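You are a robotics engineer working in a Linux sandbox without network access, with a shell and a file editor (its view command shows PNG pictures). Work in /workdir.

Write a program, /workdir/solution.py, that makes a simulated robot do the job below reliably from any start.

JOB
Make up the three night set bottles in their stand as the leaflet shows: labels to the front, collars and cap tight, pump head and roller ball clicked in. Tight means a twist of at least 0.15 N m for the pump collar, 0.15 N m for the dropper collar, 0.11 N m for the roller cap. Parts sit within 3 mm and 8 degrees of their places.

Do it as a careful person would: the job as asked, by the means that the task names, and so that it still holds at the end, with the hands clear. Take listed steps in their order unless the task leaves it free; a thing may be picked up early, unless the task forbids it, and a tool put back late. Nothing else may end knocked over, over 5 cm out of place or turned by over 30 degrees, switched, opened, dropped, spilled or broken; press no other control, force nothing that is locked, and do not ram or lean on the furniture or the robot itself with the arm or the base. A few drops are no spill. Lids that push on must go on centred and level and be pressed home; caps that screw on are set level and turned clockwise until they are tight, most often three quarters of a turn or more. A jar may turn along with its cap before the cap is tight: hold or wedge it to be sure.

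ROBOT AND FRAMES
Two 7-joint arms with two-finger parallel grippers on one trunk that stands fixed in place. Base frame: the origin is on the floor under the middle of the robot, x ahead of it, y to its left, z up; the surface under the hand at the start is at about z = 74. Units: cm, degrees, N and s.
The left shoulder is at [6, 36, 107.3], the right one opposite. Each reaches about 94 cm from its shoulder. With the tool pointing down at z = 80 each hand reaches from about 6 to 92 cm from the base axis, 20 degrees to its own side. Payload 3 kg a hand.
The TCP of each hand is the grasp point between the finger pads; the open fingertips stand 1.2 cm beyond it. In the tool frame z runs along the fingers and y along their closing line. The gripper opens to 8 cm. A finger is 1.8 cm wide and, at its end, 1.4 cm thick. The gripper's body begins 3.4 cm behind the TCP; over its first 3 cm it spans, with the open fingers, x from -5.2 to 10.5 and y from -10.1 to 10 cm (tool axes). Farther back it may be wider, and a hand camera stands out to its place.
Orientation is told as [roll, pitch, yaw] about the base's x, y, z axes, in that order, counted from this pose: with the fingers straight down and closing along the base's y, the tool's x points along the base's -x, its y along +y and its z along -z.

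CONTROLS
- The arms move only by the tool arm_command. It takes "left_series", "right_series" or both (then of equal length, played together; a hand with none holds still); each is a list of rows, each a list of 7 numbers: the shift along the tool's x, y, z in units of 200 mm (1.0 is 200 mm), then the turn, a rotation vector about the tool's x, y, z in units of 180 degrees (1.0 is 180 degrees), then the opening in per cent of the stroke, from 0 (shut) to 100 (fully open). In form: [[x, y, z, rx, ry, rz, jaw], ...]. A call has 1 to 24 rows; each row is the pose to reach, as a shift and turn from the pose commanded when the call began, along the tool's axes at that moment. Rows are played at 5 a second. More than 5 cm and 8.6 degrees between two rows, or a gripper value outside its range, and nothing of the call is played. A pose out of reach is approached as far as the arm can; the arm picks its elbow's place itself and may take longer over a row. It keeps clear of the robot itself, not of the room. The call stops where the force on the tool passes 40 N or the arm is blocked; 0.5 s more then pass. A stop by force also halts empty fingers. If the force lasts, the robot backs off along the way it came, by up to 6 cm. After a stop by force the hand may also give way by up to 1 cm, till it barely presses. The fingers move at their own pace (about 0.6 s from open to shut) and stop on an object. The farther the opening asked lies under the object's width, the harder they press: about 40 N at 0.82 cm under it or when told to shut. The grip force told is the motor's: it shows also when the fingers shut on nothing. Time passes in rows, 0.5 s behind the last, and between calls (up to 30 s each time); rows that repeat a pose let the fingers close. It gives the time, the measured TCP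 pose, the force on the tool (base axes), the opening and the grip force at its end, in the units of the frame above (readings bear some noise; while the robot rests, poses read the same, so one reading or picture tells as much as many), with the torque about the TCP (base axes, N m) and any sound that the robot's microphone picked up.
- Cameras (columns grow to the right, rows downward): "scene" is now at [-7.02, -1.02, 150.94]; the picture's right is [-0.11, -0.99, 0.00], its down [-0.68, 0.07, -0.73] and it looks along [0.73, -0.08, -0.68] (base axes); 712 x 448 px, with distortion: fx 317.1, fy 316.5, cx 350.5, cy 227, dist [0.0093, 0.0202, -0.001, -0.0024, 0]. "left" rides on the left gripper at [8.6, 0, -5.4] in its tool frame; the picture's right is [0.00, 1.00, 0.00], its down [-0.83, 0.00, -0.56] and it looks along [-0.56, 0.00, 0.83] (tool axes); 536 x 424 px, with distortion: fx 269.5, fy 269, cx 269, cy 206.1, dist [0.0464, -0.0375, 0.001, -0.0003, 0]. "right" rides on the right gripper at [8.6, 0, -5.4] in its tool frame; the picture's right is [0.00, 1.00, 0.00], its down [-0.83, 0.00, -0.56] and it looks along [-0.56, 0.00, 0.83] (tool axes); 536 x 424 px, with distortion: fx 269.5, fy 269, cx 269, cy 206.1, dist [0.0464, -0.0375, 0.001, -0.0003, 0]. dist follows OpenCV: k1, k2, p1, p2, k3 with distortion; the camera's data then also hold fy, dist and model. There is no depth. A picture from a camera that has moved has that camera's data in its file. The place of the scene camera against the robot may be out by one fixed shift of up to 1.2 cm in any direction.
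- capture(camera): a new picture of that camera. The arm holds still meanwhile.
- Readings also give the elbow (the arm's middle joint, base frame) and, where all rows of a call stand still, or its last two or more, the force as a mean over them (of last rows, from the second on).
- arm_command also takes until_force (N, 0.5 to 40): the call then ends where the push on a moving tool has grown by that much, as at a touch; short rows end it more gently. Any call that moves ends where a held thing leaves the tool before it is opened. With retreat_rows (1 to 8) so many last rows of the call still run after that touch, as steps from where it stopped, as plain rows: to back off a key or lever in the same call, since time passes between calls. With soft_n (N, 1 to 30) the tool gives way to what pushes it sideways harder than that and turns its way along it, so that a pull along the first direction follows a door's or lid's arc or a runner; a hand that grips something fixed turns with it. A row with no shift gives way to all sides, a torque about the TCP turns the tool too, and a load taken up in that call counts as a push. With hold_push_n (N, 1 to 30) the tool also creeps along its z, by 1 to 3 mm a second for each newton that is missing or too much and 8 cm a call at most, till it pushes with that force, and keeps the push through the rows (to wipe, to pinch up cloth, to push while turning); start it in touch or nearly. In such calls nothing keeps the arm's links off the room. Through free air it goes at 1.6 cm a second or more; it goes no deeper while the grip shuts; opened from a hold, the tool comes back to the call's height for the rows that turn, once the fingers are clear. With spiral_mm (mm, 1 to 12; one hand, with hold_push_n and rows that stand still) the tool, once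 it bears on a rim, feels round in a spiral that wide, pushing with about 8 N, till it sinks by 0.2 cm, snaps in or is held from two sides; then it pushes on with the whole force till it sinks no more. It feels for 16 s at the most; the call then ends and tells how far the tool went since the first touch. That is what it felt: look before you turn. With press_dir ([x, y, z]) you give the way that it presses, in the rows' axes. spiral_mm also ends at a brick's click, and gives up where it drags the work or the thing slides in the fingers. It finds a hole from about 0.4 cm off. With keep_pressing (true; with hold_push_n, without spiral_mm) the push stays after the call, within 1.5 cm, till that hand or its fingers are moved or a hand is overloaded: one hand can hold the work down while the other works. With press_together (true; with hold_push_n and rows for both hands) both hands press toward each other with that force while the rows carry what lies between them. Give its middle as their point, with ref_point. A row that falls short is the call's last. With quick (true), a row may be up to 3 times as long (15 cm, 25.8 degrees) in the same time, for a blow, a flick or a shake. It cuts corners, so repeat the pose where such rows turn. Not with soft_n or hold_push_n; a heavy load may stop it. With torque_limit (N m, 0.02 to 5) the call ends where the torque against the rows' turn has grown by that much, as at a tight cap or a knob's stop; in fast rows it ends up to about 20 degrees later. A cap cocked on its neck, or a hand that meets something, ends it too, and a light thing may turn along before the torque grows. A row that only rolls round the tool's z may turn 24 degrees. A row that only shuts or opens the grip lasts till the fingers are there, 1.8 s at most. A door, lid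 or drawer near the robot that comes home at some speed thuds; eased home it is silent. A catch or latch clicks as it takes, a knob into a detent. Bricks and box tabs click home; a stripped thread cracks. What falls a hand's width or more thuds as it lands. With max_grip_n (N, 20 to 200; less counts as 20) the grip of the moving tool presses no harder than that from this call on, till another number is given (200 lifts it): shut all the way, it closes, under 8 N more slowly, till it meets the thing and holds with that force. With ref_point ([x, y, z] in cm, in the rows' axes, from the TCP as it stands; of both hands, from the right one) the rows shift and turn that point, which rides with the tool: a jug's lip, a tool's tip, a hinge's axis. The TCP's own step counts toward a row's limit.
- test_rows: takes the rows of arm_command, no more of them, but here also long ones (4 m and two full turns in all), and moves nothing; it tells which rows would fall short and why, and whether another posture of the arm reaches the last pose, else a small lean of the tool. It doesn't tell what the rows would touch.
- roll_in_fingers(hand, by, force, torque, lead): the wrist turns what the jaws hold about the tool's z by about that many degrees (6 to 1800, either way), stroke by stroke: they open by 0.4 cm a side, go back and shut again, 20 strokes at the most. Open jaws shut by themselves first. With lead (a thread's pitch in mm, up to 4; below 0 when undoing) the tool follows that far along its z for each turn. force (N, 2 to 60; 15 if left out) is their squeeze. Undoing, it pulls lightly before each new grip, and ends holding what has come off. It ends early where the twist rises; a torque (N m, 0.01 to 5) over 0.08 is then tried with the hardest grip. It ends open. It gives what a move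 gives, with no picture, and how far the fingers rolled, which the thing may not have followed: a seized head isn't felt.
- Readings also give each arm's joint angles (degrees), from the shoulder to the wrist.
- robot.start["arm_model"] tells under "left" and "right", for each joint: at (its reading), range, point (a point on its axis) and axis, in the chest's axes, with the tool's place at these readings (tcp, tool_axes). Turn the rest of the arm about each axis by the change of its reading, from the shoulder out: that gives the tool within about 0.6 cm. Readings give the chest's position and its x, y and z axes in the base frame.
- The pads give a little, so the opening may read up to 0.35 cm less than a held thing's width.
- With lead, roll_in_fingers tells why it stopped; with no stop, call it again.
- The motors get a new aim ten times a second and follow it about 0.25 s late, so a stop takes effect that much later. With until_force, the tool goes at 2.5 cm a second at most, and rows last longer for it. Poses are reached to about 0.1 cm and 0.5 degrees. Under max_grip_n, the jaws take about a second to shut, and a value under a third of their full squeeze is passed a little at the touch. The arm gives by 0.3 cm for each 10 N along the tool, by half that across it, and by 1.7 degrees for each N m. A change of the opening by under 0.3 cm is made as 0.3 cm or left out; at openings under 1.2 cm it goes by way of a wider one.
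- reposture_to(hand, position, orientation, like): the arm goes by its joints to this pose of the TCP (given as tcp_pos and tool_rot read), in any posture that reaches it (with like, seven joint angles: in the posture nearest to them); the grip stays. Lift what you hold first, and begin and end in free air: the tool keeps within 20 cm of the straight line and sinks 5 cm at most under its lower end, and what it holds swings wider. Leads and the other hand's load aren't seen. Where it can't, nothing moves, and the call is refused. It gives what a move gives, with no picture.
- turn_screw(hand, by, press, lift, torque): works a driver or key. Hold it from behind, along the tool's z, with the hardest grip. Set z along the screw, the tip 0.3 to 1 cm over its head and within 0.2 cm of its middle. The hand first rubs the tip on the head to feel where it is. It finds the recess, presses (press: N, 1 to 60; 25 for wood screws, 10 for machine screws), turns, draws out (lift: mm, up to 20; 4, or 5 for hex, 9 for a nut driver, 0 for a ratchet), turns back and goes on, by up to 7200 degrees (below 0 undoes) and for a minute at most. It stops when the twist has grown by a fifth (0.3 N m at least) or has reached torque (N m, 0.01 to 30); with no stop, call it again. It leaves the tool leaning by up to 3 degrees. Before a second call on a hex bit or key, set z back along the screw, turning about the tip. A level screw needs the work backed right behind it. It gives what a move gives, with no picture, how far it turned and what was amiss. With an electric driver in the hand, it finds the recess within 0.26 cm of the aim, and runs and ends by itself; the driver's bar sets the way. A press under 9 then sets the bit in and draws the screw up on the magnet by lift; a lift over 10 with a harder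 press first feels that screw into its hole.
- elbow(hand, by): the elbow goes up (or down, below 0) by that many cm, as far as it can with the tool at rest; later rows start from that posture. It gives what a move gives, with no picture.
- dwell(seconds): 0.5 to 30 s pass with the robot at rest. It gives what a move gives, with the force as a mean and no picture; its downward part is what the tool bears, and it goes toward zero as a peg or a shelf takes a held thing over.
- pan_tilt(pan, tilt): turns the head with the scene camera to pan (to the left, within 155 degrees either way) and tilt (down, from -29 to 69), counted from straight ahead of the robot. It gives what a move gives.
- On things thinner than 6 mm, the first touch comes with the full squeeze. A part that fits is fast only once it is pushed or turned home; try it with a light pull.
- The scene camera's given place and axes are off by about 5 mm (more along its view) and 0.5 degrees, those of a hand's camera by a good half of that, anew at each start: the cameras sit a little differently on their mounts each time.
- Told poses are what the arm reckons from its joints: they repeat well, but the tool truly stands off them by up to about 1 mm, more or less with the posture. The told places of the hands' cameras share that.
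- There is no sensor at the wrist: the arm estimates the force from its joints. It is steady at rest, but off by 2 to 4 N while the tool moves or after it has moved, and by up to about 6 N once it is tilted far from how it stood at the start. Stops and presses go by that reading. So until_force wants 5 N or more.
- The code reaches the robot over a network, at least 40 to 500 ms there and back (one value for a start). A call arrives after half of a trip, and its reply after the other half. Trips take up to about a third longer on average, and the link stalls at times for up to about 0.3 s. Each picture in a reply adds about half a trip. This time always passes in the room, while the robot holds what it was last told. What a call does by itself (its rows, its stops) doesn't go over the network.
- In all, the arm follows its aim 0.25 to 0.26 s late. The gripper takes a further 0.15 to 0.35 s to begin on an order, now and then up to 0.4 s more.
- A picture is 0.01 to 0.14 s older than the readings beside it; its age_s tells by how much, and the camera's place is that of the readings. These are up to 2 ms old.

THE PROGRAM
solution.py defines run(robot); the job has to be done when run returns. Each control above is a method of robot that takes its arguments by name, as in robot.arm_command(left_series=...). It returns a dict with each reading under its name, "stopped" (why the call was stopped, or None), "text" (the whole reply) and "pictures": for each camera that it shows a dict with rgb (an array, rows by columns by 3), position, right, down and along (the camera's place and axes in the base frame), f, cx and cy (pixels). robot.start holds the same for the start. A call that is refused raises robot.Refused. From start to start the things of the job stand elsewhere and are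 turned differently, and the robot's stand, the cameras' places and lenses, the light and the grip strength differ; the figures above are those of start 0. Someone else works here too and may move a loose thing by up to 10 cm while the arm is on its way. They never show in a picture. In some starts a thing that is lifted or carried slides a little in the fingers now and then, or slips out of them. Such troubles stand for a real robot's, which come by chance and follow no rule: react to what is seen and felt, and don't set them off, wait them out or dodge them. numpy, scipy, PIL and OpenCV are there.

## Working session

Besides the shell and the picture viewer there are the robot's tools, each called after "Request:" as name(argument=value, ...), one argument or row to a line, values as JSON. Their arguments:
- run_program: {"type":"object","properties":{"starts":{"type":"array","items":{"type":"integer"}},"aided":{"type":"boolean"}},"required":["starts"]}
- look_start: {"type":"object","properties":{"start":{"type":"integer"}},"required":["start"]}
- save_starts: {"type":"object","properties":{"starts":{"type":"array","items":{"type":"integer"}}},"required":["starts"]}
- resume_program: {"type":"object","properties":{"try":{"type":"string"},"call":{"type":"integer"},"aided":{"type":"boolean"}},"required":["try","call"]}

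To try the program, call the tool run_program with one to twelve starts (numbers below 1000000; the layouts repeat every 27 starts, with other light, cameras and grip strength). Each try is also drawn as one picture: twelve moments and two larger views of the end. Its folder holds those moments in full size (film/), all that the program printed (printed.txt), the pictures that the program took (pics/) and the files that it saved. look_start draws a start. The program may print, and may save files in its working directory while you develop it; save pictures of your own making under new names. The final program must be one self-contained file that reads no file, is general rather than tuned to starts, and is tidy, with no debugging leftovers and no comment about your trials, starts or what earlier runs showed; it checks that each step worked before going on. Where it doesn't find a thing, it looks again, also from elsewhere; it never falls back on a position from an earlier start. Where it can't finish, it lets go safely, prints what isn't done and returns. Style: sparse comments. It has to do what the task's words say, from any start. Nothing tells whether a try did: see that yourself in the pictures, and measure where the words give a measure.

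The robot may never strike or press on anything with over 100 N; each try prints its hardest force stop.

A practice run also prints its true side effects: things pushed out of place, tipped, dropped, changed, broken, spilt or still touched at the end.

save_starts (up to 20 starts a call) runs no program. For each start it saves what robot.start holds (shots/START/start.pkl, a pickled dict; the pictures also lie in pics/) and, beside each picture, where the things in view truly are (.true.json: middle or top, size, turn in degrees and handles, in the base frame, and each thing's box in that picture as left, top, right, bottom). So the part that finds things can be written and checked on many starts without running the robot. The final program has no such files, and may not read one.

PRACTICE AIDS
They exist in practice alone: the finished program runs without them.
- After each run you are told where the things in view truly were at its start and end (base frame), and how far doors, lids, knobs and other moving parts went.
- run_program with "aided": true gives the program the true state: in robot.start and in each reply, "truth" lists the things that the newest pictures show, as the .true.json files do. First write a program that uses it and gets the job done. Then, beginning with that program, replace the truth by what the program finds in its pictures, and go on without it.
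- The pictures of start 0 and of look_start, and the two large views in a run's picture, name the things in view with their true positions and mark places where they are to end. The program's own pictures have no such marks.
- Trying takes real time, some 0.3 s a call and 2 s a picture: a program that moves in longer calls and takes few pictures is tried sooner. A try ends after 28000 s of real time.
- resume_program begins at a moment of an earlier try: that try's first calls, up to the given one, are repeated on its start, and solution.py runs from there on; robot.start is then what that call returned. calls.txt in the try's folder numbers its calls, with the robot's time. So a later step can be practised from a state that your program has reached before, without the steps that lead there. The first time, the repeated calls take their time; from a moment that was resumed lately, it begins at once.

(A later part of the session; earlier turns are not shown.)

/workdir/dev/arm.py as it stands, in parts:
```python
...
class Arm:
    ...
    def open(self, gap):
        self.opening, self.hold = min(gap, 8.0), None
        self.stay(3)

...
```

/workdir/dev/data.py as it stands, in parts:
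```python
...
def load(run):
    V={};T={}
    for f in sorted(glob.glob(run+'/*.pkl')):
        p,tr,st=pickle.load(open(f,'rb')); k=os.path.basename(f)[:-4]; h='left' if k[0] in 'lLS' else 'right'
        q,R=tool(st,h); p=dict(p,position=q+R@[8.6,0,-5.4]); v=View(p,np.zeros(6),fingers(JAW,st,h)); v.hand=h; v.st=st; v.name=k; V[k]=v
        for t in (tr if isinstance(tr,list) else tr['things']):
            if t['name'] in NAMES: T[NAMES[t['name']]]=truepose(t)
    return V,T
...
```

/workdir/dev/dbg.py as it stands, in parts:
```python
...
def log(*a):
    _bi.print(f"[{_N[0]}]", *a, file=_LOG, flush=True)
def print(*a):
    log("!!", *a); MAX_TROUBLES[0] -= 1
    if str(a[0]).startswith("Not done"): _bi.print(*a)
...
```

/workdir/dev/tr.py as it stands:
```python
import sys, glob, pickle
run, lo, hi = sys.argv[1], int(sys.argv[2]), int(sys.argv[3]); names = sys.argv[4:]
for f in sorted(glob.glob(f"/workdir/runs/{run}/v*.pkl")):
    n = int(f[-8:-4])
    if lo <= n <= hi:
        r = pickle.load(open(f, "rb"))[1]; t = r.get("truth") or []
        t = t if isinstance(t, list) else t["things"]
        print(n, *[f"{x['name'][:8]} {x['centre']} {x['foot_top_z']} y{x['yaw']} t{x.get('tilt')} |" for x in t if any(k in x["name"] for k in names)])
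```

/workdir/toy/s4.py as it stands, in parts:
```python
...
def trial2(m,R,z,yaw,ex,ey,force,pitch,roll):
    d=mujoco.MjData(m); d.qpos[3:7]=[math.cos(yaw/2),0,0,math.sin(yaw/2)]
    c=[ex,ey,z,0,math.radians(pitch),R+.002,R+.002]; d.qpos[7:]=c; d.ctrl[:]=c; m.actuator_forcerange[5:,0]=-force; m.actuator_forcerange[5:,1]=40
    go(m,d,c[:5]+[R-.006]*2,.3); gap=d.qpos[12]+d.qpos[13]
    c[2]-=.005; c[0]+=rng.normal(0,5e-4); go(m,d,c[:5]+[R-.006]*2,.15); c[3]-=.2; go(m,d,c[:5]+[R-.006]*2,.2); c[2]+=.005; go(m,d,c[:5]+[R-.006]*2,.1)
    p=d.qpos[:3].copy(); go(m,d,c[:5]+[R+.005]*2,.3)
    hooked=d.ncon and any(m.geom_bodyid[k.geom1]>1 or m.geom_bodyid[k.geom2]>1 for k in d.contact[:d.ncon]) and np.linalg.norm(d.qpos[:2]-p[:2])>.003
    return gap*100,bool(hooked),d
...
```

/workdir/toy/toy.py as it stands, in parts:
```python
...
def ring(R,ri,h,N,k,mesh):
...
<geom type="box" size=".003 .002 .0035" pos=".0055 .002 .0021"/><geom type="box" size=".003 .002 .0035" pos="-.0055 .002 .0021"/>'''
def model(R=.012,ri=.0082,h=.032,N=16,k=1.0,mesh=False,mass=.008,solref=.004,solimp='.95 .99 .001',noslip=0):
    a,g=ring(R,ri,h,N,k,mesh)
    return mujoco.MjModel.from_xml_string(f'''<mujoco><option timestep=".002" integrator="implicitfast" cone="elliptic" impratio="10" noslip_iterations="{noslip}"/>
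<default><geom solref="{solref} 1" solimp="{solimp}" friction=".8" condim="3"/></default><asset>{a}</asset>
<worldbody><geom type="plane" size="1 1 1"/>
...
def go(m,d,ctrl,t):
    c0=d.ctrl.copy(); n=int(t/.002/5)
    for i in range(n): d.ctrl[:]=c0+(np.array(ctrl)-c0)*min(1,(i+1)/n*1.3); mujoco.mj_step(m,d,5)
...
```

View /workdir/m.png

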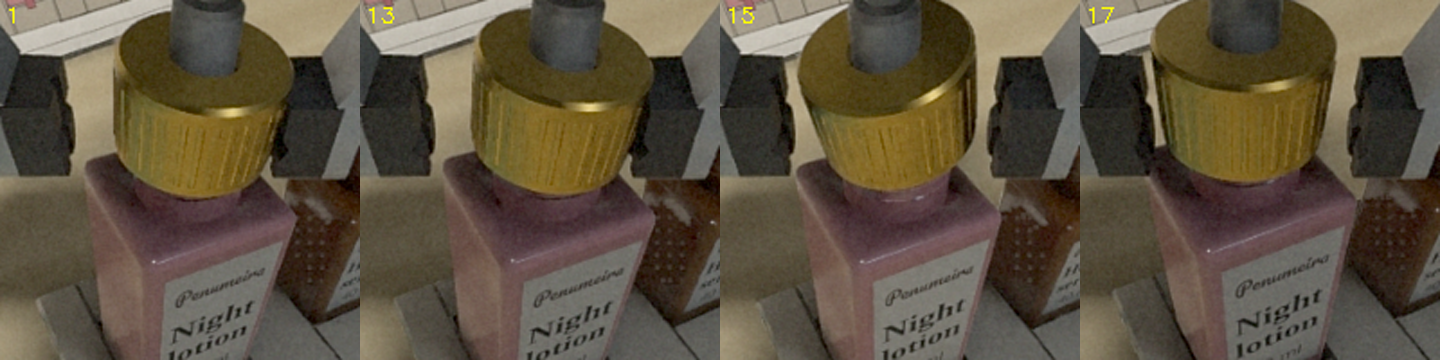

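```bash
cd /workdir/toy; sed -i 's/noslip=0):/noslip=0,mu=.8):/; s/friction=".8"/friction="{mu}"/' toy.py; cat > s5.py <<'E'
from toy import *
from s4 import trial2
import time,sys
rng=np.random.default_rng(int(sys.argv[1])); t0=time.time(); n=0
while time.time()-t0<100:
    mu=float(rng.choice([.9,1.0,1.2,1.5])); k=float(rng.choice([1.0,1.02,1.05,1.1,1.15,1.25])); t=float(rng.choice([.0012,.002,.0038])); si=str(rng.choice(['.95 .99 .001','.99 .999 .001','.97 .995 .001'])); ns=int(rng.choice([0,3])); mass=float(rng.choice([.004,.01]))
    m=model(.012,.012-t,.032,12,k,False,mass,.004,si,ns,mu); ys=rng.uniform(0,np.pi/6,80); r=[trial2(m,.012,.02,y,rng.normal(0,6e-4),rng.normal(0,4e-4),25,rng.normal(0,.5),0) for y in ys]
    g=np.array([x[0] for x in r]); n+=1
    def ph(d): q=d.qpos[3:7]; return round(float(np.degrees(2*math.atan2(q[3],q[0])-d.qpos[10])%30))
    if any(x[1] for x in r): print(mu,k,t,si,ns,mass,np.percentile(g,[5,95]).round(2),sum(x[1] for x in r),[(ph(x[2]),round(float(x[0]),2)) for x in r if x[1]][:4],flush=True)
print('models',n)
E
(python3 s5.py 1 > o1.txt & python3 s5.py 2 > o2.txt; wait); sort o1.txt o2.txt | cut -c1-130 | head -30
```

```text
1.5 1.0 0.0012 .95 .99 .001 3 0.004 [2.26 2.36] 2 [(28, 2.36), (26, 2.33)]
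models 0
models 0
models 26
models 26
```

```bash
cd /workdir/toy; cat > t2.py <<'E'
"""Toy 2: the cap rides on a springy post and resists turning."""
import mujoco, numpy as np, math, toy
from toy import go
def model(R,t,h,k,mass,si,ns,mu,fl,sr=.004,cone='elliptic',imp=10):
    a,g=toy.ring(R,R-t,h,12,k,False); P=toy.PAD
    return mujoco.MjModel.from_xml_string(f'''<mujoco><option timestep=".002" integrator="implicitfast" cone="{cone}" impratio="{imp}" noslip_iterations="{ns}"/>
<default><geom solref="{sr} 1" solimp="{si}" friction="{mu}" condim="4"/></default>
<worldbody><body name="cap"><joint type="slide" axis="1 0 0" stiffness="600" damping="2"/><joint type="slide" axis="0 1 0" stiffness="600" damping="2"/><joint type="slide" axis="0 0 1" stiffness="20000" damping="20"/>
<joint axis="1 0 0" stiffness="1" damping=".002"/><joint axis="0 1 0" stiffness="1" damping=".002"/><joint axis="0 0 1" damping="{fl}"/>
<inertial pos="0 0 {h/2}" mass="{mass}" diaginertia="{mass*1.2e-4} {mass*1.2e-4} {mass*1e-4}"/>{g}</body>
<body name="hand" gravcomp="1"><inertial pos="0 0 0" mass="2" diaginertia=".02 .02 .02"/>
<joint name="x" type="slide" axis="1 0 0"/><joint name="y" type="slide" axis="0 1 0"/><joint name="z" type="slide" axis="0 0 1"/><joint name="rz" axis="0 0 1"/><joint name="ry" axis="0 1 0"/>
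<body><joint name="a" type="slide" axis="0 1 0" armature=".1" damping="60"/><inertial pos="0 0 0" mass=".015" diaginertia="2e-6 2e-6 2e-6"/>{P}</body>
<body euler="0 0 180"><joint name="b" type="slide" axis="0 1 0" armature=".1" damping="60"/><inertial pos="0 0 0" mass=".015" diaginertia="2e-6 2e-6 2e-6"/>{P}</body></body></worldbody>
<equality><joint joint1="a" joint2="b" solimp=".95 .99 .001" solref=".005 1"/></equality>
<actuator><position joint="x" kp="6000" kv="200"/><position joint="y" kp="6000" kv="200"/><position joint="z" kp="1600" kv="110"/><position joint="rz" kp="35" kv="1.6"/><position joint="ry" kp="35" kv="1.6"/>
<position joint="a" kp="9000" forcerange="-30 40"/><position joint="b" kp="9000" forcerange="-30 40"/></actuator></mujoco>''')
def trial(m,R,z,yaw,ex,ey,pitch,turn=.25,press=.007):
    d=mujoco.MjData(m); d.qpos[5]=yaw
    c=[ex,ey,z,0,math.radians(pitch),R+.002,R+.002]; d.qpos[6:]=c; d.ctrl[:]=c; S=[R-.006]*2
    go(m,d,c[:5]+S,.25); gap=(d.qpos[11]+d.qpos[12])*100
    c[2]-=press; go(m,d,c[:5]+S,.1); c[3]-=turn; c[0],c[1]=ex*math.cos(turn)+ey*math.sin(turn),ey*math.cos(turn)-ex*math.sin(turn); go(m,d,c[:5]+S,.3); c[2]+=press; go(m,d,c[:5]+S,.08)
    g2=(d.qpos[11]+d.qpos[12])*100; go(m,d,c[:5]+[R+.005]*2,.25)
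    return gap,bool(d.ncon),round(float(np.degrees(d.qpos[5]-d.qpos[9])%30)),round(float(g2),2),d
if __name__=='__main__':
    import sys,time
    rng=np.random.default_rng(int(sys.argv[1])); t0=time.time(); n=0
    while time.time()-t0<110:
        p=dict(t=float(rng.choice([.001,.002,.0038])),k=float(rng.choice([.9,1.0,1.05,1.1,1.2])),mass=float(rng.choice([.004,.01])),si=str(rng.choice(['.95 .99 .001','.99 .999 .001'])),ns=int(rng.choice([0,3])),mu=float(rng.choice([.8,1.0,1.2])),fl=float(rng.choice([.02,.3,5])))
        m=model(.012,h=.032,**p); r=[trial(m,.012,.02,rng.uniform(0,np.pi/6),rng.normal(0,8e-4),rng.normal(0,5e-4),rng.normal(0,.5)) for _ in range(60)]; n+=1
        if any(x[1] for x in r): print(*p.values(),np.percentile([x[0] for x in r],[5,95]).round(2),sum(x[1] for x in r),[x[2:4] for x in r if x[1]][:4],flush=True)
    print('models',n)
E
(python3 t2.py 1 > o1.txt & python3 t2.py 2 > o2.txt; wait); sort o1.txt o2.txt | cut -c1-140 | head -30
```

```text
0.001 0.9 0.004 .95 .99 .001 0 1.0 0.02 [2.25 2.32] 4 [(26, 2.32), (7, 2.3), (1, 2.26), (16, 2.31)]
0.001 0.9 0.004 .95 .99 .001 0 1.0 0.02 [2.25 2.32] 4 [(7, 2.32), (30, 2.32), (7, 2.3), (14, 2.32)]
0.001 0.9 0.004 .95 .99 .001 3 0.8 5.0 [2.25 2.32] 2 [(5, 2.32), (25, 2.29)]
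0.001 0.9 0.004 .95 .99 .001 3 1.0 5.0 [2.25 2.32] 4 [(29, 2.32), (4, 2.3), (2, 2.31), (27, 2.31)]
0.001 0.9 0.004 .95 .99 .001 3 1.2 5.0 [2.25 2.32] 4 [(3, 2.31), (1, 2.32), (25, 2.3), (25, 2.29)]
0.001 0.9 0.004 .95 .99 .001 3 1.2 5.0 [2.25 2.32] 8 [(26, 2.31), (30, 2.32), (27, 2.31), (4, 2.31)]
0.001 0.9 0.004 .99 .999 .001 3 1.2 5.0 [2.32 2.38] 7 [(28, 2.36), (24, 2.36), (4, 2.37), (29, 2.37)]
0.001 1.0 0.004 .95 .99 .001 0 0.8 0.02 [2.26 2.34] 3 [(2, 2.31), (26, 2.35), (3, 2.33)]
0.001 1.0 0.004 .95 .99 .001 0 1.2 5.0 [2.26 2.34] 10 [(4, 2.31), (27, 2.32), (22, 2.28), (7, 2.31)]
0.001 1.0 0.004 .95 .99 .001 3 1.0 0.02 [2.25 2.34] 3 [(18, 2.35), (13, 2.34), (21, 2.31)]
0.001 1.0 0.004 .99 .999 .001 3 0.8 0.02 [2.32 2.39] 3 [(9, 2.39), (24, 2.38), (12, 2.38)]
0.001 1.05 0.004 .99 .999 .001 3 1.2 0.02 [2.32 2.39] 5 [(29, 2.39), (20, 2.36), (19, 2.38), (3, 2.4)]
0.001 1.1 0.004 .95 .99 .001 3 1.2 0.3 [2.25 2.36] 4 [(1, 2.34), (27, 2.34), (0, 2.36), (26, 2.34)]
0.001 1.1 0.004 .99 .999 .001 0 0.8 5.0 [2.32 2.4 ] 5 [(24, 2.36), (29, 2.4), (20, 2.33), (3, 2.41)]
0.001 1.1 0.004 .99 .999 .001 0 1.2 5.0 [2.32 2.41] 11 [(28, 2.41), (21, 2.33), (27, 2.39), (26, 2.39)]
0.001 1.2 0.004 .99 .999 .001 3 0.8 0.02 [2.32 2.42] 9 [(5, 1.82), (12, 1.96), (4, -0.01), (21, 1.8)]
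0.001 1.2 0.004 .99 .999 .001 3 1.0 0.02 [2.32 2.42] 16 [(3, 2.35), (25, 2.4), (14, 2.42), (6, 1.61)]
0.001 1.2 0.004 .99 .999 .001 3 1.0 0.3 [2.32 2.42] 25 [(26, 1.92), (10, 1.21), (22, 1.7), (22, 1.18)]
0.001 1.2 0.004 .99 .999 .001 3 1.2 0.3 [2.32 2.43] 23 [(0, 1.8), (24, 1.87), (24, 1.94), (27, 2.42)]
0.001 1.2 0.01 .99 .999 .001 0 1.0 0.3 [2.34 2.44] 2 [(13, 1.16), (23, 2.0)]
0.001 1.2 0.01 .99 .999 .001 0 1.0 0.3 [2.34 2.44] 4 [(22, 1.26), (17, 2.19), (10, 1.14), (5, 1.51)]
0.002 0.9 0.004 .95 .99 .001 0 1.2 0.02 [2.25 2.32] 7 [(8, 2.31), (13, 2.3), (30, 2.31), (16, 2.27)]
0.002 0.9 0.004 .95 .99 .001 3 1.0 0.02 [2.25 2.33] 4 [(18, 2.32), (0, 2.32), (2, 2.29), (19, 2.3)]
0.002 0.9 0.004 .99 .999 .001 0 1.2 0.3 [2.32 2.38] 10 [(4, 2.37), (21, 2.34), (19, 2.33), (26, 2.36)]
0.002 1.0 0.004 .95 .99 .001 0 1.0 0.02 [2.25 2.34] 6 [(6, 2.33), (7, 2.32), (8, 2.32), (23, 2.32)]
0.002 1.0 0.004 .95 .99 .001 3 0.8 0.3 [2.25 2.34] 5 [(5, 2.32), (5, 2.32), (5, 2.32), (1, 2.35)]
0.002 1.0 0.004 .95 .99 .001 3 1.0 0.02 [2.25 2.34] 5 [(24, 2.34), (13, 2.27), (11, 2.33), (27, 2.32)]
0.002 1.0 0.004 .99 .999 .001 0 1.0 0.3 [2.32 2.39] 4 [(30, 2.39), (3, 2.39), (3, 2.38), (22, 2.34)]
0.002 1.0 0.004 .99 .999 .001 0 1.2 5.0 [2.32 2.4 ] 5 [(28, 2.4), (23, 2.36), (22, 2.34), (30, 2.39)]
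0.002 1.05 0.004 .95 .99 .001 0 0.8 5.0 [2.25 2.34] 2 [(24, 2.33), (29, 2.36)]
WARNING: Nan, Inf or huge value in QACC at DOF 3. The simulation is unstable. Time = 0.8460.

WARNING: Nan, Inf or huge value in QACC at DOF 3. The simulation is unstable. Time = 0.9120.

WARNING: Nan, Inf or huge value in QACC at DOF 3. The simulation is unstable. Time = 0.9080.

WARNING: Nan, Inf or huge value in QACC at DOF 3. The simulation is unstable. Time = 0.8540.

WARNING: Nan, Inf or huge value in QACC at DOF 3. The simulation is unstable. Time = 0.7200.

WARNING: Nan, Inf or huge value in QACC at DOF 3. The simulation is unstable. Time = 0.8380.

WARNING: Nan, Inf or huge value in QACC at DOF 3. The simulation is unstable. Time = 0.8020.

WARNING: Nan, Inf or huge value in QACC at DOF 3. The simulation is unstable. Time = 0.9380.

WARNING: Nan, Inf or huge value in QACC at DOF 3. The simulation is unstable. Time = 0.6480.

WARNING: Nan, Inf or huge value in QACC at DOF 3. The simulation is unstable. Time = 0.7700.

WARNING: Nan, Inf or huge value in QACC at DOF 3. The simulation is unstable. Time = 0.7200.

WARNING: Nan, Inf or huge value in QACC at DOF 3. The simulation is unstable. Time = 0.7420.

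WARNING: Nan, Inf or huge value in QACC at DOF 3. The simulation is unstable. Time = 0.8860.

WARNING: Nan, Inf or huge value in QACC at DOF 3. The simulation is unstable. Time = 0.7200.

WARNING: Nan, Inf or huge value in QACC at DOF 3. The simulation is unstable. Time = 0.6020.

WARNING: Nan, Inf or huge value in QACC at DOF 3. The simulation is unstable. Time = 0.8100.

WARNING: Nan, Inf or huge value in QACC at DOF 3. The simulation is unstable. Time = 0.9580.

WARNING: Nan, Inf or huge value in QACC at DOF 3. The simulation is unstable. Time = 0.8760.

WARNING: Nan, Inf or huge value in QACC at DOF 3. The simulation is unstable. Time = 0.5560.

WARNING: Nan, Inf or huge value in QACC at DOF 0. The simulation is unstable. Time = 0.9380.

WARNING: Nan, Inf or huge value in QACC at DOF 3. The simulation is unstable. Time = 0.7820.
```

```bash
cd /workdir; cat > dev/h3.py <<'E'
import sys,glob,pickle,numpy as np
from scipy.spatial.transform import Rotation as Ro
for run in sorted(glob.glob('runs/08[089]_start*')):
    done=set()
    for f in sorted(glob.glob(run+'/v*.pkl')):
        p,r,side,mount,eye=pickle.load(open(f,'rb')); t=r.get('truth') or []; t=t if isinstance(t,list) else t['things']
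        if r[side+'_grasp_force']>5: continue
        pos=np.array(r[side+'_tcp_pos']); rot=r[side+'_tool_rot']; ax=Ro.from_euler('xyz',rot,degrees=True).as_matrix()@np.diag([-1,1,-1]); gap=r[side+'_finger_gap']
        for x in t:
            R={'pump collar':1.6,'dropper collar':1.3,'roller cap':1.2}.get(x['name'])
            if not R or x['name'] in done: continue
            o=(np.array(x['centre'])-pos)@ax
            if abs(o[0])<.9 and abs(o[2])<1.8 and abs(abs(o[1])+R-gap/2)<.22 and abs(o[1])>.3:
                done.add(x['name']); print(run[5:],f[-8:-4],x['name'],o.round(2),'gap',gap,'phase',round((x['yaw']-rot[2])%30,1),'tilt',x['tilt'])
E
python3 dev/h3.py
```

```text
088_start64 1626 roller cap [-0.01  0.45  0.56] gap 3.4 phase 14.8 tilt 4
089_start66 0227 pump collar [ 0.06 -0.5  -0.03] gap 4.16 phase 26.2 tilt 2
089_start68 0760 roller cap [-0.05  0.45  0.63] gap 3.44 phase 22.0 tilt 4
```

```bash
cd /workdir; cat >> dev/h2.py <<'E'
E
python3 - <<'E'
import re,glob,collections,numpy as np
rx=re.compile(r"\[(\d+)\]\s+(\d+)s (\w) arm_(\d+) (\{.*?\})? ?p\[(.*?)\] r\[(.*?)\] F\[(.*?)\] Tz(\S+) g([\d.]+)/([\d.]+)")
D=collections.defaultdict(list)
for f in sorted(glob.glob('/workdir/runs/089_start*/log.txt')):
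    calls=[]
    for l in open(f):
        m=rx.match(l)
        if m: calls.append(dict(g=float(m[10]),yaw=float(m[7].split(',')[2])))
        m=re.match(r"\[(\d+)\] -- stroke (\w+ \w+) (\(.*?\)) (\d+) (\w+) Tz (\S+).*before: .* y(\S+) t(\d+)",l)
        if m and int(m[8])<2: D[m[2]].append((abs((float(m[7])-calls[-2]['yaw']+15)%30-15),calls[-2]['g']))
for k,v in D.items():
    v=np.array(v); print(k,*[f"{c}:{np.round(np.percentile(v[abs(v[:,0]-c)<=1,1],[10,50,90]),2).tolist()}" for c in (1,3,5,7,9,11,13,14.5) if (abs(v[:,0]-c)<=1).any()])
E
grep -h -- '-- pick.*\(collar\|cap\|ball\)' runs/089_start*/log.txt | awk '{print $4,$5,$NF}' | sort | awk '{printf "%s ", ($1$2==p? $3 : "\n"$1" "$2" "$3); p=$1$2}'
```

```text
pump collar 1:[3.14, 3.15, 3.16] 3:[3.12, 3.14, 3.17] 5:[3.12, 3.13, 3.15] 7:[3.1, 3.12, 3.14] 9:[3.09, 3.12, 3.12] 11:[3.08, 3.1, 3.12] 13:[3.05, 3.06, 3.08] 14.5:[3.05, 3.06, 3.06]
dropper collar 1:[2.52, 2.53, 2.54] 3:[2.51, 2.53, 2.56] 5:[2.51, 2.51, 2.53] 7:[2.5, 2.51, 2.52] 9:[2.48, 2.49, 2.51] 11:[2.48, 2.48, 2.48] 13:[2.46, 2.47, 2.48] 14.5:[2.46, 2.46, 2.48]
roller cap 1:[2.37, 2.38, 2.4] 3:[2.34, 2.38, 2.38] 5:[2.35, 2.38, 2.38] 7:[2.36, 2.38, 2.38] 9:[2.36, 2.38, 2.38] 11:[2.33, 2.39, 2.39] 13:[2.3, 2.35, 2.39] 14.5:[2.3, 2.3, 2.38]

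dropper collar 2.51 2.54 2.55 2.56 2.56 2.56 2.56 
pump collar 3.08 3.13 3.14 3.15 3.16 3.16 3.17 3.17 3.17 3.17 3.17 
roller ball 1.3 1.31 1.32 1.33 1.38 1.38 1.4 
roller cap 2.34 2.35 2.36 2.38 2.38 2.38 2.4 
```

```bash
cd /workdir; grep -n 'TURNING =' dev/old/job_088.py; for s in 62 65 64; do echo "== $s"; grep -n '!!' runs/088_start$s/log.txt | head -2 | cut -c1-100; done; n=$(grep -n '!!' runs/088_start65/log.txt | head -1 | cut -d: -f1); sed -n "$((n-32)),$((n))p" runs/088_start65/log.txt | cut -c1-150 | sed "s/stopped in row.*/STOP/; s/ arm_/ /; s/r\[.*\] F/F/" | grep -v 'track_stand\|still_there\|capture' | head -24; echo; grep -- '-- stroke dropper' runs/088_start62/log.txt | cut -c1-130 | head -14
```

```text
4:TURNING = {"pump collar": (2.0, 0.3), "dropper collar": (2.5, 0.3), "roller cap": (2.6, 0.25)}
== 62
720:[549] !! there is no room to turn the dropper collar
731:[553] !! there is no room to turn the dropper collar
== 65
356:[260] !! the grip missed the pump collar
374:[271] !! the grip missed the pump collar
== 64
1670:[1365] !! the roller ball doesn't go in
2038:[1635] !! the roller cap isn't on its thread
[237]   418s l 4 {'until_force': 10} p[74.06 37.   75.96] F[-0.1, 2.3, 0.6] Tz0.01 g4.6/0.1
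[238]   419s l 2  p[74.05 37.   75.76] F[-1.7, 1.8, 0.5] Tz-0.01 g4.6/0.0
[239]   421s l 4 {'max_grip_n': 30} p[74.05 37.   75.77] F[-1.9, 2.3, 0.8] Tz-0.03 g3.16/26.1
[240]   422s l 1  p[74.01 37.01 76.75] F[0.2, 1.0, -0.9] Tz-0.03 g3.16/26.5
[240] -- pick pump collar left yaw 0 pitch -0 gap 3.16
[241]   424s l 7  p[74.06 37.02 92.8 ] F[0.5, 0.5, -2.3] Tz-0.15 g3.16/26.5
[242]   427s l 9  p[70.59 10.24 92.73] F[-0.1, 1.1, -0.9] Tz-0.06 g3.16/26.8
[243]   428s l 2  p[70.7  10.21 90.18] F[-0.4, 2.8, 0.1] Tz-0.01 g3.16/27.0
[244] -- check_load pump collar False [70.69 10.21 88.76] e[-0.01  0.01 -0.04] tilt 0.3/0 fit[0.47]
[245]   429s l 4  p[70.65 10.19 87.66] F[1.3, 3.2, -0.2] Tz0.03 g3.16/26.6
[246]   430s l 2  p[70.64 10.17 87.37] F[-0.1, 1.3, 1.4] Tz0.04 g3.16/26.9
[247]   431s l 2  p[70.62 10.2  87.41] F[0.8, 1.4, 1.9] Tz0.04 g3.16/26.6
[248]   432s l 2  p[70.68 10.22 87.37] F[0.2, 1.3, -0.2] Tz-0.04 g3.16/27.1
[249]   436s l 20 {'until_force': 6} p[70.74 10.24 86.05] F[-1.2, 0.5, 0.7] Tz-0.06 g3.16/26.9 STOP
[249] -- lower pump collar left 0.11 [0.07 0.03 0.11]
[250]   438s l 3  p[70.75 10.24 86.05] F[-1.0, 0.7, 0.4] Tz-0.07 g4.13/0.1
[251]   439s l 3  p[70.67 10.23 89.04] F[0.5, 1.6, -2.1] Tz-0.14 g4.13/0.0
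[251] == start_thread
[252]   441s l 10  p[71.34  9.17 92.93] F[0.2, 0.7, -0.6] Tz-0.05 g4.13/0.0
[254]   444s l 12  p[71.87 10.53 92.9 ] F[1.4, 0.8, -1.5] Tz0.04 g4.13/0.0
[255] -- inspect pump collar lotion  [70.39 10.25 74.71] e[-0.11  0.05 -0.09] eyaw -0.2 tilt 0.9/0 | pump st [70.51 10.22 85.73] e[-0.09  0.02  0.03] 
[256]   447s l 10  p[70.49 10.19 89.97] F[-0.1, 0.8, 1.7] Tz-0.07 g4.13/0.1
[257]   450s l 6 {'until_force': 10} p[70.5  10.21 85.79] F[-0.5, -1.3, 0.6] Tz0.05 g4.13/0.0
[258]   450s l 2  p[70.58 10.21 85.43] F[-1.0, 1.3, 1.9] Tz0.16 g4.13/0.0
```

```bash
cd /workdir; python3 dev/tr.py 088_start65 244 262 'pump collar' | cut -c1-110; echo; sed -n 700,720p runs/088_start62/log.txt | grep -v 'arm_\|capture' | cut -c1-200; python3 dev/tr.py 088_start62 535 553 'dropper collar' 'pipette' | cut -c1-150|head -5; echo; grep -n '!!' runs/080_start16/log.txt | head -3 | cut -c1-100; python3 - <<'E'
import glob,pickle,numpy as np
from scipy.spatial.transform import Rotation as Ro
import collections,re
H=collections.defaultdict(collections.Counter)
rx=re.compile(r"\[(\d+)\]\s+(\d+)s (\w) arm_(\d+) (\{.*?\})? ?p\[(.*?)\]")
for f in sorted(glob.glob('/workdir/runs/089_start*/log.txt')):
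    z=[]
    for l in open(f):
        m=rx.match(l)
        if m: z.append(float(m[6].split()[2]))
        m=re.match(r"\[(\d+)\] -- stroke (\w+ \w+) .*true \[(.*?)\] y\S+ t(\d+)",l)
        if m and int(m[4])<3: H[m[2]][round(float(m[3].split(',')[2])+(1.6 if 'roller' in m[2] else .9)-z[-2],1)]+=1
for k,v in H.items(): print(k,sorted(v.items()))
E
python3 dev/tr.py 080_start16 0 9999 'pump collar' | awk '{print $1,$4,$5,$6,$10}' | tail -12 | tr '\n' ';'
```

```text
244 pump col [70.7, 10.2, 89.7] [88.8, 90.6] y-86.0 t0 |
253 pump col [70.4, 10.2, 86.5] [85.0, 88.0] y-161.0 t19 |
255 pump col [70.4, 10.2, 86.5] [85.0, 88.0] y-161.0 t19 |

[542] -- lower dropper collar left 0.93 [-0.02  0.04  0.93]
[544] == screw dropper collar
[549] -- track_stand True [68.01 -3.11 74.07] e[ 0.01 -0.01  0.07] eyaw -0.0 tilt 0.0/0 fit[0.6]
[549] -- inspect dropper collar serum b [67.85 -3.19 74.78] e[-0.25 -0.09 -0.02] eyaw 0.0 tilt 2.4/0 | pipette [68.08 -3.14 82.86] e[-0.02 -0.04  0.06] tilt 0.4/0 | dropper [68.05 -3.14 82.48] e[-0.05
[549] -- FAILED stroke dropper collar {}
[549] !! there is no room to turn the dropper collar
547 dropper  [68.1, -3.1, 81.4] [76.8, 86.0] y-44.0 t0 | dropper  [68.1, -3.1, 83.2] [82.3, 84.1] y-32.0 t0 |
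549 dropper  [68.1, -3.1, 81.4] [76.8, 86.0] y-44.0 t0 | dropper  [68.1, -3.1, 83.2] [82.3, 84.1] y-32.0 t0 |
551 dropper  [68.1, -3.1, 81.4] [76.8, 86.0] y-44.0 t0 | dropper  [68.1, -3.1, 83.2] [82.3, 84.1] y-32.0 t0 |
553 dropper  [68.1, -3.1, 81.4] [76.8, 86.0] y-44.0 t0 | dropper  [68.1, -3.1, 83.2] [82.3, 84.1] y-32.0 t0 |

1628:[1396] !! the pump collar doesn't find its thread
1973:[1699] !! the left arm was stopped: stopped in row 6 (left hand): the force on the tool changed
1991:[1711] !! the grip missed the pump stem
pump collar [(-0.2, 4), (-0.1, 10), (0.0, 12), (0.1, 8), (0.2, 9), (0.3, 6), (0.4, 10), (0.5, 9), (0.6, 7), (0.7, 5), (0.8, 8), (0.9, 3), (1.0, 4), (1.1, 1)]
dropper collar [(-0.8, 2), (-0.7, 2), (-0.6, 8), (-0.5, 16), (-0.4, 12), (-0.3, 7), (-0.2, 10), (-0.1, 8), (-0.0, 10), (0.1, 5), (0.2, 1)]
roller cap [(0.5, 4), (0.6, 7), (0.7, 6), (0.8, 7), (0.9, 1), (1.0, 5), (1.1, 4), (1.2, 9), (1.3, 1), (1.4, 3)]
1679 [70.0, 7.5, 85.4] t0;1683 [69.9, 7.5, 86.8] t1;1689 [70.1, 7.7, 85.4] t5;1695 [69.8, 7.9, 86.5] t19;1707 [69.9, 7.9, 87.2] t5;1708 [69.9, 7.9, 87.2] t5;1720 [69.9, 7.9, 87.1] t4;1721 [69.9, 7.9, 87.1] t4;1724 [71.1, 6.7, 91.6] t5;1726 [71.3, 8.1, 91.6] t5;1727 [71.3, 8.1, 91.5] t5;1735 [70.0, 8.2, 87.4] t4;
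```

```bash
cd /workdir; for s in 67 70; do n=$(grep -n '!!' runs/089_start$s/log.txt | grep head | head -1 | cut -d: -f1); sed -n "$((n-24)),$((n))p" runs/089_start$s/log.txt | cut -c1-175 | sed "s/stopped in row.*/STOP/; s/ arm_/ /" | grep -v 'track_stand\|still_there\|capture\|inspect' | tail -14; done; python3 dev/tr.py 089_start67 750 807 'pump head' 'pump stem' | awk '{print $1,$(NF-12),$(NF-2)}' | tr '\n' ';'; echo;  python3 dev/tr.py 089_start70 470 524 'pump head' 'pump stem' | awk '{print $1,$(NF-12),$(NF-2)}' | tr '\n' ';'; echo; grep -h -- '-- sits pump head' runs/089_start{68,69,71,72,73,74,75}/log.txt | sed 's/miss \[.*\] yaw/yaw/; s/\[[-0-9. ]*\] e\[[-0-9. ]*\]//' | cut -c1-130
```

```text
[776]   1082s l 2  p[71.8  11.89 89.13] r[0.1, -0.5, 3.9] F[2.1, -1.9, -0.6] Tz0.02 g1.72/40.7
[777]   1083s l 2  p[71.83 11.86 89.12] r[0.1, -0.5, 3.9] F[1.8, -2.8, -0.8] Tz0.0 g1.72/41.5
[778]   1084s l 2  p[71.72 11.87 89.14] r[0.1, -0.5, 3.9] F[1.8, -2.9, -1.0] Tz-0.01 g1.7/41.1
[779]   1086s l 2  p[71.8  11.83 89.16] r[0.1, -0.5, 3.9] F[2.6, -4.4, -0.8] Tz-0.09 g1.7/41.4
[780]   1090s l 19 {'until_force': 14} p[71.84 11.81 88.18] r[0.1, -0.5, 3.9] F[2.2, -4.2, -0.8] Tz-0.09 g1.7/41.3 STOP
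[780] -- lower pump head left 0.39 [ 0.06 -0.03  0.39]
[780] == click_in pump head
[781]   1094s l 24 {'until_force': 22} p[71.91 11.8  87.68] r[0.4, -0.7, 3.9] F[2.0, -3.1, 1.2] Tz-0.13 g1.7/41.2 heard: snap STOP
[782]   1096s l 3  p[71.91 11.81 87.65] r[0.4, -0.7, 3.9] F[2.4, -3.5, 0.1] Tz-0.16 g2.7/0.1
[783]   1097s l 3  p[71.93 11.83 90.63] r[0.4, -0.7, 3.9] F[2.0, -3.8, -0.7] Tz-0.26 g2.7/0.1
[784]   1100s l 10  p[72.61 10.82 92.93] r[-0.3, 0.3, -53.7] F[2.5, -3.5, -1.0] Tz-0.25 g2.7/0.1
[786]   1103s l 12  p[73.06 12.12 92.85] r[-0.1, 0.0, 10.7] F[1.4, -2.8, -1.8] Tz0.05 g2.7/0.1
[787] -- sits pump head False miss [ 0.17 -0.01  0.06] yaw -13.7 [71.89 11.86 86.29] e[ 0.05 -0.   -0.01] eyaw 1.5 tilt 0.8/1 true [71.1, 12.0, 87.2] y-101.0 t1 fit[0.6]
[787] !! the pump head doesn't sit right
[493]   726s l 2  p[69.99  7.66 89.17] r[0.0, 0.0, -176.8] F[1.0, -0.3, 0.5] Tz0.1 g1.7/29.6
[494]   727s l 2  p[69.83  7.79 89.06] r[0.0, 0.0, -176.8] F[1.1, -1.1, 0.5] Tz0.15 g1.7/30.0
[495]   728s l 2  p[69.94  7.6  89.1 ] r[0.0, 0.0, -176.8] F[1.6, -0.7, 0.3] Tz0.1 g1.7/29.3
[496]   729s l 2  p[69.91  7.64 89.12] r[0.0, 0.0, -176.8] F[1.2, -0.4, 0.6] Tz0.09 g1.7/30.1
[497]   734s l 19 {'until_force': 14} p[69.89  7.65 88.26] r[0.0, 0.0, -176.8] F[0.1, -0.3, 2.5] Tz0.1 g1.7/30.0 STOP
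[497] -- lower pump head left 0.50 [ 0.   -0.02  0.5 ]
[497] == click_in pump head
[498]   738s l 24 {'until_force': 22} p[69.94  7.6  87.58] r[0.0, 0.0, -176.8] F[1.0, 0.3, 0.9] Tz-0.07 g1.7/29.8 heard: snap STOP
[499]   740s l 3  p[69.85  7.63 87.58] r[0.0, 0.1, -177.1] F[0.3, -0.9, 0.9] Tz-0.05 g2.71/0.1
[500]   741s l 3  p[69.86  7.66 90.64] r[0.0, 0.1, -177.1] F[0.1, -1.1, -0.2] Tz-0.05 g2.71/0.0
[501]   746s l 22  p[70.59  6.53 92.92] r[-0.1, 0.0, -54.8] F[0.8, 0.3, 0.5] Tz-0.07 g2.71/0.1
[503]   749s l 12  p[71.22  7.93 92.89] r[0.1, 0.0, 9.1] F[0.6, -1.2, 0.2] Tz0.16 g2.71/0.1
[504] -- sits pump head False miss [0.05 0.05 0.17] yaw -13.2 [69.85  7.71 86.4 ] e[ 0.02 -0.04  0.1 ] eyaw 0.6 tilt 0.7/0 true [69.1, 7.9, 87.2] y-101.0 t0 fit[0.63]
[504] !! the pump head doesn't sit right
751 y137.0 y-20.0;753 y137.0 y-20.0;755 y137.0 y-20.0;757 y137.0 y-20.0;759 y137.0 y-20.0;761 y137.0 y-20.0;763 y137.0 y-20.0;771 y137.0 y-87.0;785 y137.0 y-101.0;787 y137.0 y-101.0;789 y137.0 y-101.0;791 y137.0 y-101.0;793 y137.0 y-101.0;795 y137.0 y-101.0;797 y137.0 y-101.0;799 y137.0 y-101.0;801 y137.0 y-101.0;803 y137.0 y-101.0;805 y137.0 y-101.0;807 y137.0 y-101.0;
472 y-105.0 y-20.0;474 y-105.0 y-20.0;476 y-105.0 y-20.0;478 y-105.0 y-20.0;480 y-105.0 y-20.0;482 y-105.0 y-20.0;484 y-105.0 y-20.0;491 y-105.0 y-101.0;502 y-105.0 y-101.0;504 y-105.0 y-101.0;506 y-105.0 y-101.0;508 y-105.0 y-101.0;510 y-105.0 y-101.0;512 y-105.0 y-101.0;514 y-105.0 y-101.0;516 y-105.0 y-101.0;518 y-105.0 y-101.0;520 y-105.0 y-101.0;522 y-105.0 y-101.0;524 y-105.0 y-101.0;
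[496] -- sits pump head True yaw -0.6  eyaw 1.9 tilt 0.0/0 true [63.6, -1.7, 87.2] y-94.0 t0 fit[0.59]
[1218] -- sits pump head True yaw 1.5  eyaw 2.0 tilt 0.0/0 true [70.4, 9.9, 87.2] y-88.0 t0 fit[0.53]
[520] -- sits pump head True yaw -0.0  eyaw 1.2 tilt 0.0/1 true [62.3, -1.1, 87.2] y-88.0 t1 fit[0.64]
[829] -- sits pump head True yaw -2.9  eyaw 0.8 tilt 0.0/1 true [62.3, -1.1, 87.2] y-90.0 t1 fit[0.74]
[410] -- sits pump head True yaw -0.5  eyaw 1.5 tilt 0.0/1 true [60.9, -3.9, 87.2] y-92.0 t1 fit[0.47]
[710] -- sits pump head True yaw -4.7  eyaw 1.3 tilt 0.0/0 true [61.0, -3.8, 87.2] y-96.0 t0 fit[0.7]
[725] -- sits pump head True yaw 0.0  eyaw 1.0 tilt 0.0/0 true [61.0, -3.8, 87.2] y-91.0 t0 fit[0.74]
[427] -- sits pump head True yaw 0.1  eyaw 1.0 tilt 0.0/1 true [69.3, 7.4, 87.2] y-91.0 t1 fit[0.49]
[777] -- sits pump head True yaw 1.4  eyaw -0.8 tilt 0.0/0 true [69.3, 7.4, 87.2] y-88.0 t0 fit[0.5]
[505] -- sits pump head True yaw -2.0  eyaw 1.3 tilt 0.0/5 true [71.7, 6.7, 87.3] y-97.0 t5 fit[0.42]
[809] -- sits pump head True yaw -3.9  eyaw 0.6 tilt 0.0/0 true [71.7, 6.8, 87.2] y-98.0 t0 fit[0.48]
[821] -- sits pump head True yaw 0.1  eyaw 0.3 tilt 0.0/0 true [71.7, 6.7, 87.2] y-94.0 t0 fit[0.46]
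[441] -- sits pump head True yaw -1.8  eyaw 0.6 tilt 0.0/1 true [66.3, 1.8, 87.2] y-93.0 t1 fit[0.71]
[806] -- sits pump head True yaw 0.4  eyaw -0.2 tilt 0.0/1 true [66.3, 1.8, 87.2] y-90.0 t1 fit[0.68]
```

```bash
cd /workdir; sed -n 268,328p runs/089_start77/log.txt | cut -c1-175 | sed "s/stopped in row.*/STOP/; s/ arm_/ /" | grep -v 'track_stand\|capture\|inspect' | head -48; python3 dev/tr.py 089_start77 186 213 'pump collar' 'tray' | cut -c1-200 | tail -7
```

```text
[189]   325s l 11  p[75.41 37.38 84.69] r[-0.3, -0.1, 14.9] F[0.1, 1.2, -0.2] Tz0.03 g2.08/0.1
[190] -- measure pump collar [74.09 36.86 74.46] e[ 0.09 -0.14  0.06] tilt 0.0/0 fit[0.69] like[0.52]
[191]   327s l 3  p[74.16 36.88 78.87] r[0.2, 0.0, 0.0] F[0.2, -0.9, 0.9] Tz0.05 g4.6/0.0
[192] -- still_there pump collar False fit[0.01]
[192] -- FAILED pick pump collar {}
[192] !! the pump collar has moved
[192] == let_go
[192] == fit_part pump collar
[193]   331s l 14  p[71.69  9.29 92.94] r[0.2, 0.1, -56.2] F[0.9, 0.0, 0.0] Tz0.09 g4.6/0.1
[195]   334s l 12  p[72.33 10.63 93.01] r[-0.1, 0.0, 7.5] F[0.8, -1.0, -0.1] Tz-0.06 g4.6/0.1
[197]   337s l 12  p[75.1  35.79 84.79] r[-0.1, -0.1, -45.0] F[0.7, -1.6, 0.8] Tz0.01 g4.6/0.1
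[199]   340s l 11  p[75.46 37.32 84.84] r[0.0, -0.1, 15.0] F[1.8, -1.3, -0.5] Tz-0.01 g4.6/0.1
[200] -- FAILED measure pump collar {'fit': [0.0], 'likeness': [0.0]}
[200] !! the pump collar is no longer where it was
[200] == let_go
[200] == fit_part pump collar
[200] == search pump collar
[201]   343s l 8  p[ 67.13  31.39 100.04] r[0.3, -0.1, 0.1] F[0.6, 0.2, -0.1] Tz-0.14 g4.6/0.0
[203]   345s l 9  p[71.25 33.43 94.7 ] r[0.1, 0.6, 49.8] F[0.3, -2.4, 1.3] Tz0.08 g4.6/0.1
[205]   350s l 18  p[71.19 39.44 94.65] r[0.1, -0.1, -49.9] F[0.9, -0.9, -0.2] Tz0.01 g4.6/0.0
[206] -- find_things 
     left tray 0.00 [78.05 31.65 74.02] e[0.05 0.15 0.02] eyaw -179.9 tilt 0.0/0
     pump collar 0.58 [82.4  37.99 74.42] e[ 0.1  -0.01  0.02] tilt 0.0/0
     pump head 0.51 [74.58 28.37 74.41] e[ 0.03 -0.13  0.01] eyaw 1.6 tilt 0.0/0 fit[0.23, 0.78, 0.19, 0.15] like[0.12, 0.5, 0.07, 0.01]
[207]   354s l 7  p[83.4  37.09 84.77] r[0.0, 0.2, -45.1] F[0.6, -1.2, -0.4] Tz-0.06 g4.6/0.1
[209]   357s l 11  p[82.94 38.15 86.56] r[-0.2, 0.0, 15.1] F[1.8, -1.7, -1.3] Tz-0.09 g4.6/0.2
[210] -- measure pump collar [82.4  37.93 74.46] e[ 0.1  -0.07  0.06] tilt 0.0/0 fit[0.69] like[0.39]
[211]   359s l 3  p[82.41 37.97 85.8 ] r[0.4, -0.1, -0.2] F[0.4, -2.7, -0.1] Tz-0.02 g4.6/0.0
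[212]   360s l 4  p[82.82 37.93 83.6 ] r[1.0, -0.9, 0.3] F[-2.0, -1.7, 3.8] Tz-0.04 g4.58/0.0 stops so far: 1, the hardest at 52 N STOP
[213]   361s l 3  p[82.82 37.93 83.61] r[0.9, -1.0, 0.3] F[-1.8, -1.6, 3.7] Tz-0.06 g4.6/0.2 stops so far: 1, the hardest at 52 N
[213] -- FAILED pick pump collar {}
[213] !! the left arm was stopped: STOP
[213] == let_go
[213] == fit_part pump collar
[214]   363s l 1  p[82.83 37.93 85.48] r[0.8, -1.0, 0.2] F[0.5, -2.0, 1.5] Tz0.07 g4.6/0.1 stops so far: 1, the hardest at 52 N
[215]   365s l 8  p[83.39 36.97 85.51] r[-0.2, -0.1, -45.2] F[2.3, -2.8, -0.6] Tz0.04 g4.6/0.1 stops so far: 1, the hardest at 52 N
[216]   366s l 1  p[83.42 36.98 84.94] r[-0.2, -0.1, -45.1] F[0.3, -1.3, -0.6] Tz0.08 g4.6/0.0 stops so far: 1, the hardest at 52 N
[218]   369s l 11  p[82.92 38.08 86.53] r[0.3, -0.1, 15.3] F[-0.7, -2.8, 0.3] Tz-0.13 g4.6/0.0 stops so far: 1, the hardest at 52 N
[219] -- measure pump collar [82.69 37.93 74.48] e[ 0.09 -0.07  0.08] tilt 0.0/0 fit[0.73] like[0.39]
[220]   370s l 3  p[82.76 37.85 85.9 ] r[-0.1, -0.1, 0.0] F[1.1, -0.8, 1.3] Tz0.02 g4.6/0.2 stops so far: 1, the hardest at 52 N
[221]   371s l 4  p[82.66 37.93 83.66] r[0.0, 0.0, 0.1] F[0.3, -0.7, 1.2] Tz0.02 g4.58/0.0 stops so far: 2, the hardest at 52 N STOP
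[222]   373s l 3  p[82.66 37.94 83.66] r[0.0, 0.0, 0.1] F[0.6, -0.5, 0.5] Tz-0.01 g4.6/0.0 stops so far: 2, the hardest at 52 N
[222] -- FAILED pick pump collar {}
[222] !! the left arm was stopped: STOP
[222] == let_go
198 pump col [82.3, 38.0, 75.3] [74.4, 76.2] y-95.0 t0 | left ser [78.0, 31.5, 78.2] [74.0, 82.4] y-90.0 t0 |
200 pump col [82.3, 38.0, 75.3] [74.4, 76.2] y-95.0 t0 | left ser [78.0, 31.5, 78.2] [74.0, 82.4] y-90.0 t0 |
202 pump col [82.3, 38.0, 75.3] [74.4, 76.2] y-95.0 t0 | left ser [78.0, 31.5, 78.2] [74.0, 82.4] y-90.0 t0 |
204 pump col [82.3, 38.0, 75.3] [74.4, 76.2] y-95.0 t0 | left ser [78.0, 31.5, 78.2] [74.0, 82.4] y-90.0 t0 |
206 pump col [82.3, 38.0, 75.3] [74.4, 76.2] y-95.0 t0 | left ser [78.0, 31.5, 78.2] [74.0, 82.4] y-90.0 t0 |
208 pump col [82.3, 38.0, 75.3] [74.4, 76.2] y-95.0 t0 | left ser [78.0, 31.5, 78.2] [74.0, 82.4] y-90.0 t0 |
210 pump col [82.3, 38.0, 75.3] [74.4, 76.2] y-95.0 t0 | left ser [78.0, 31.5, 78.2] [74.0, 82.4] y-90.0 t0 |
```

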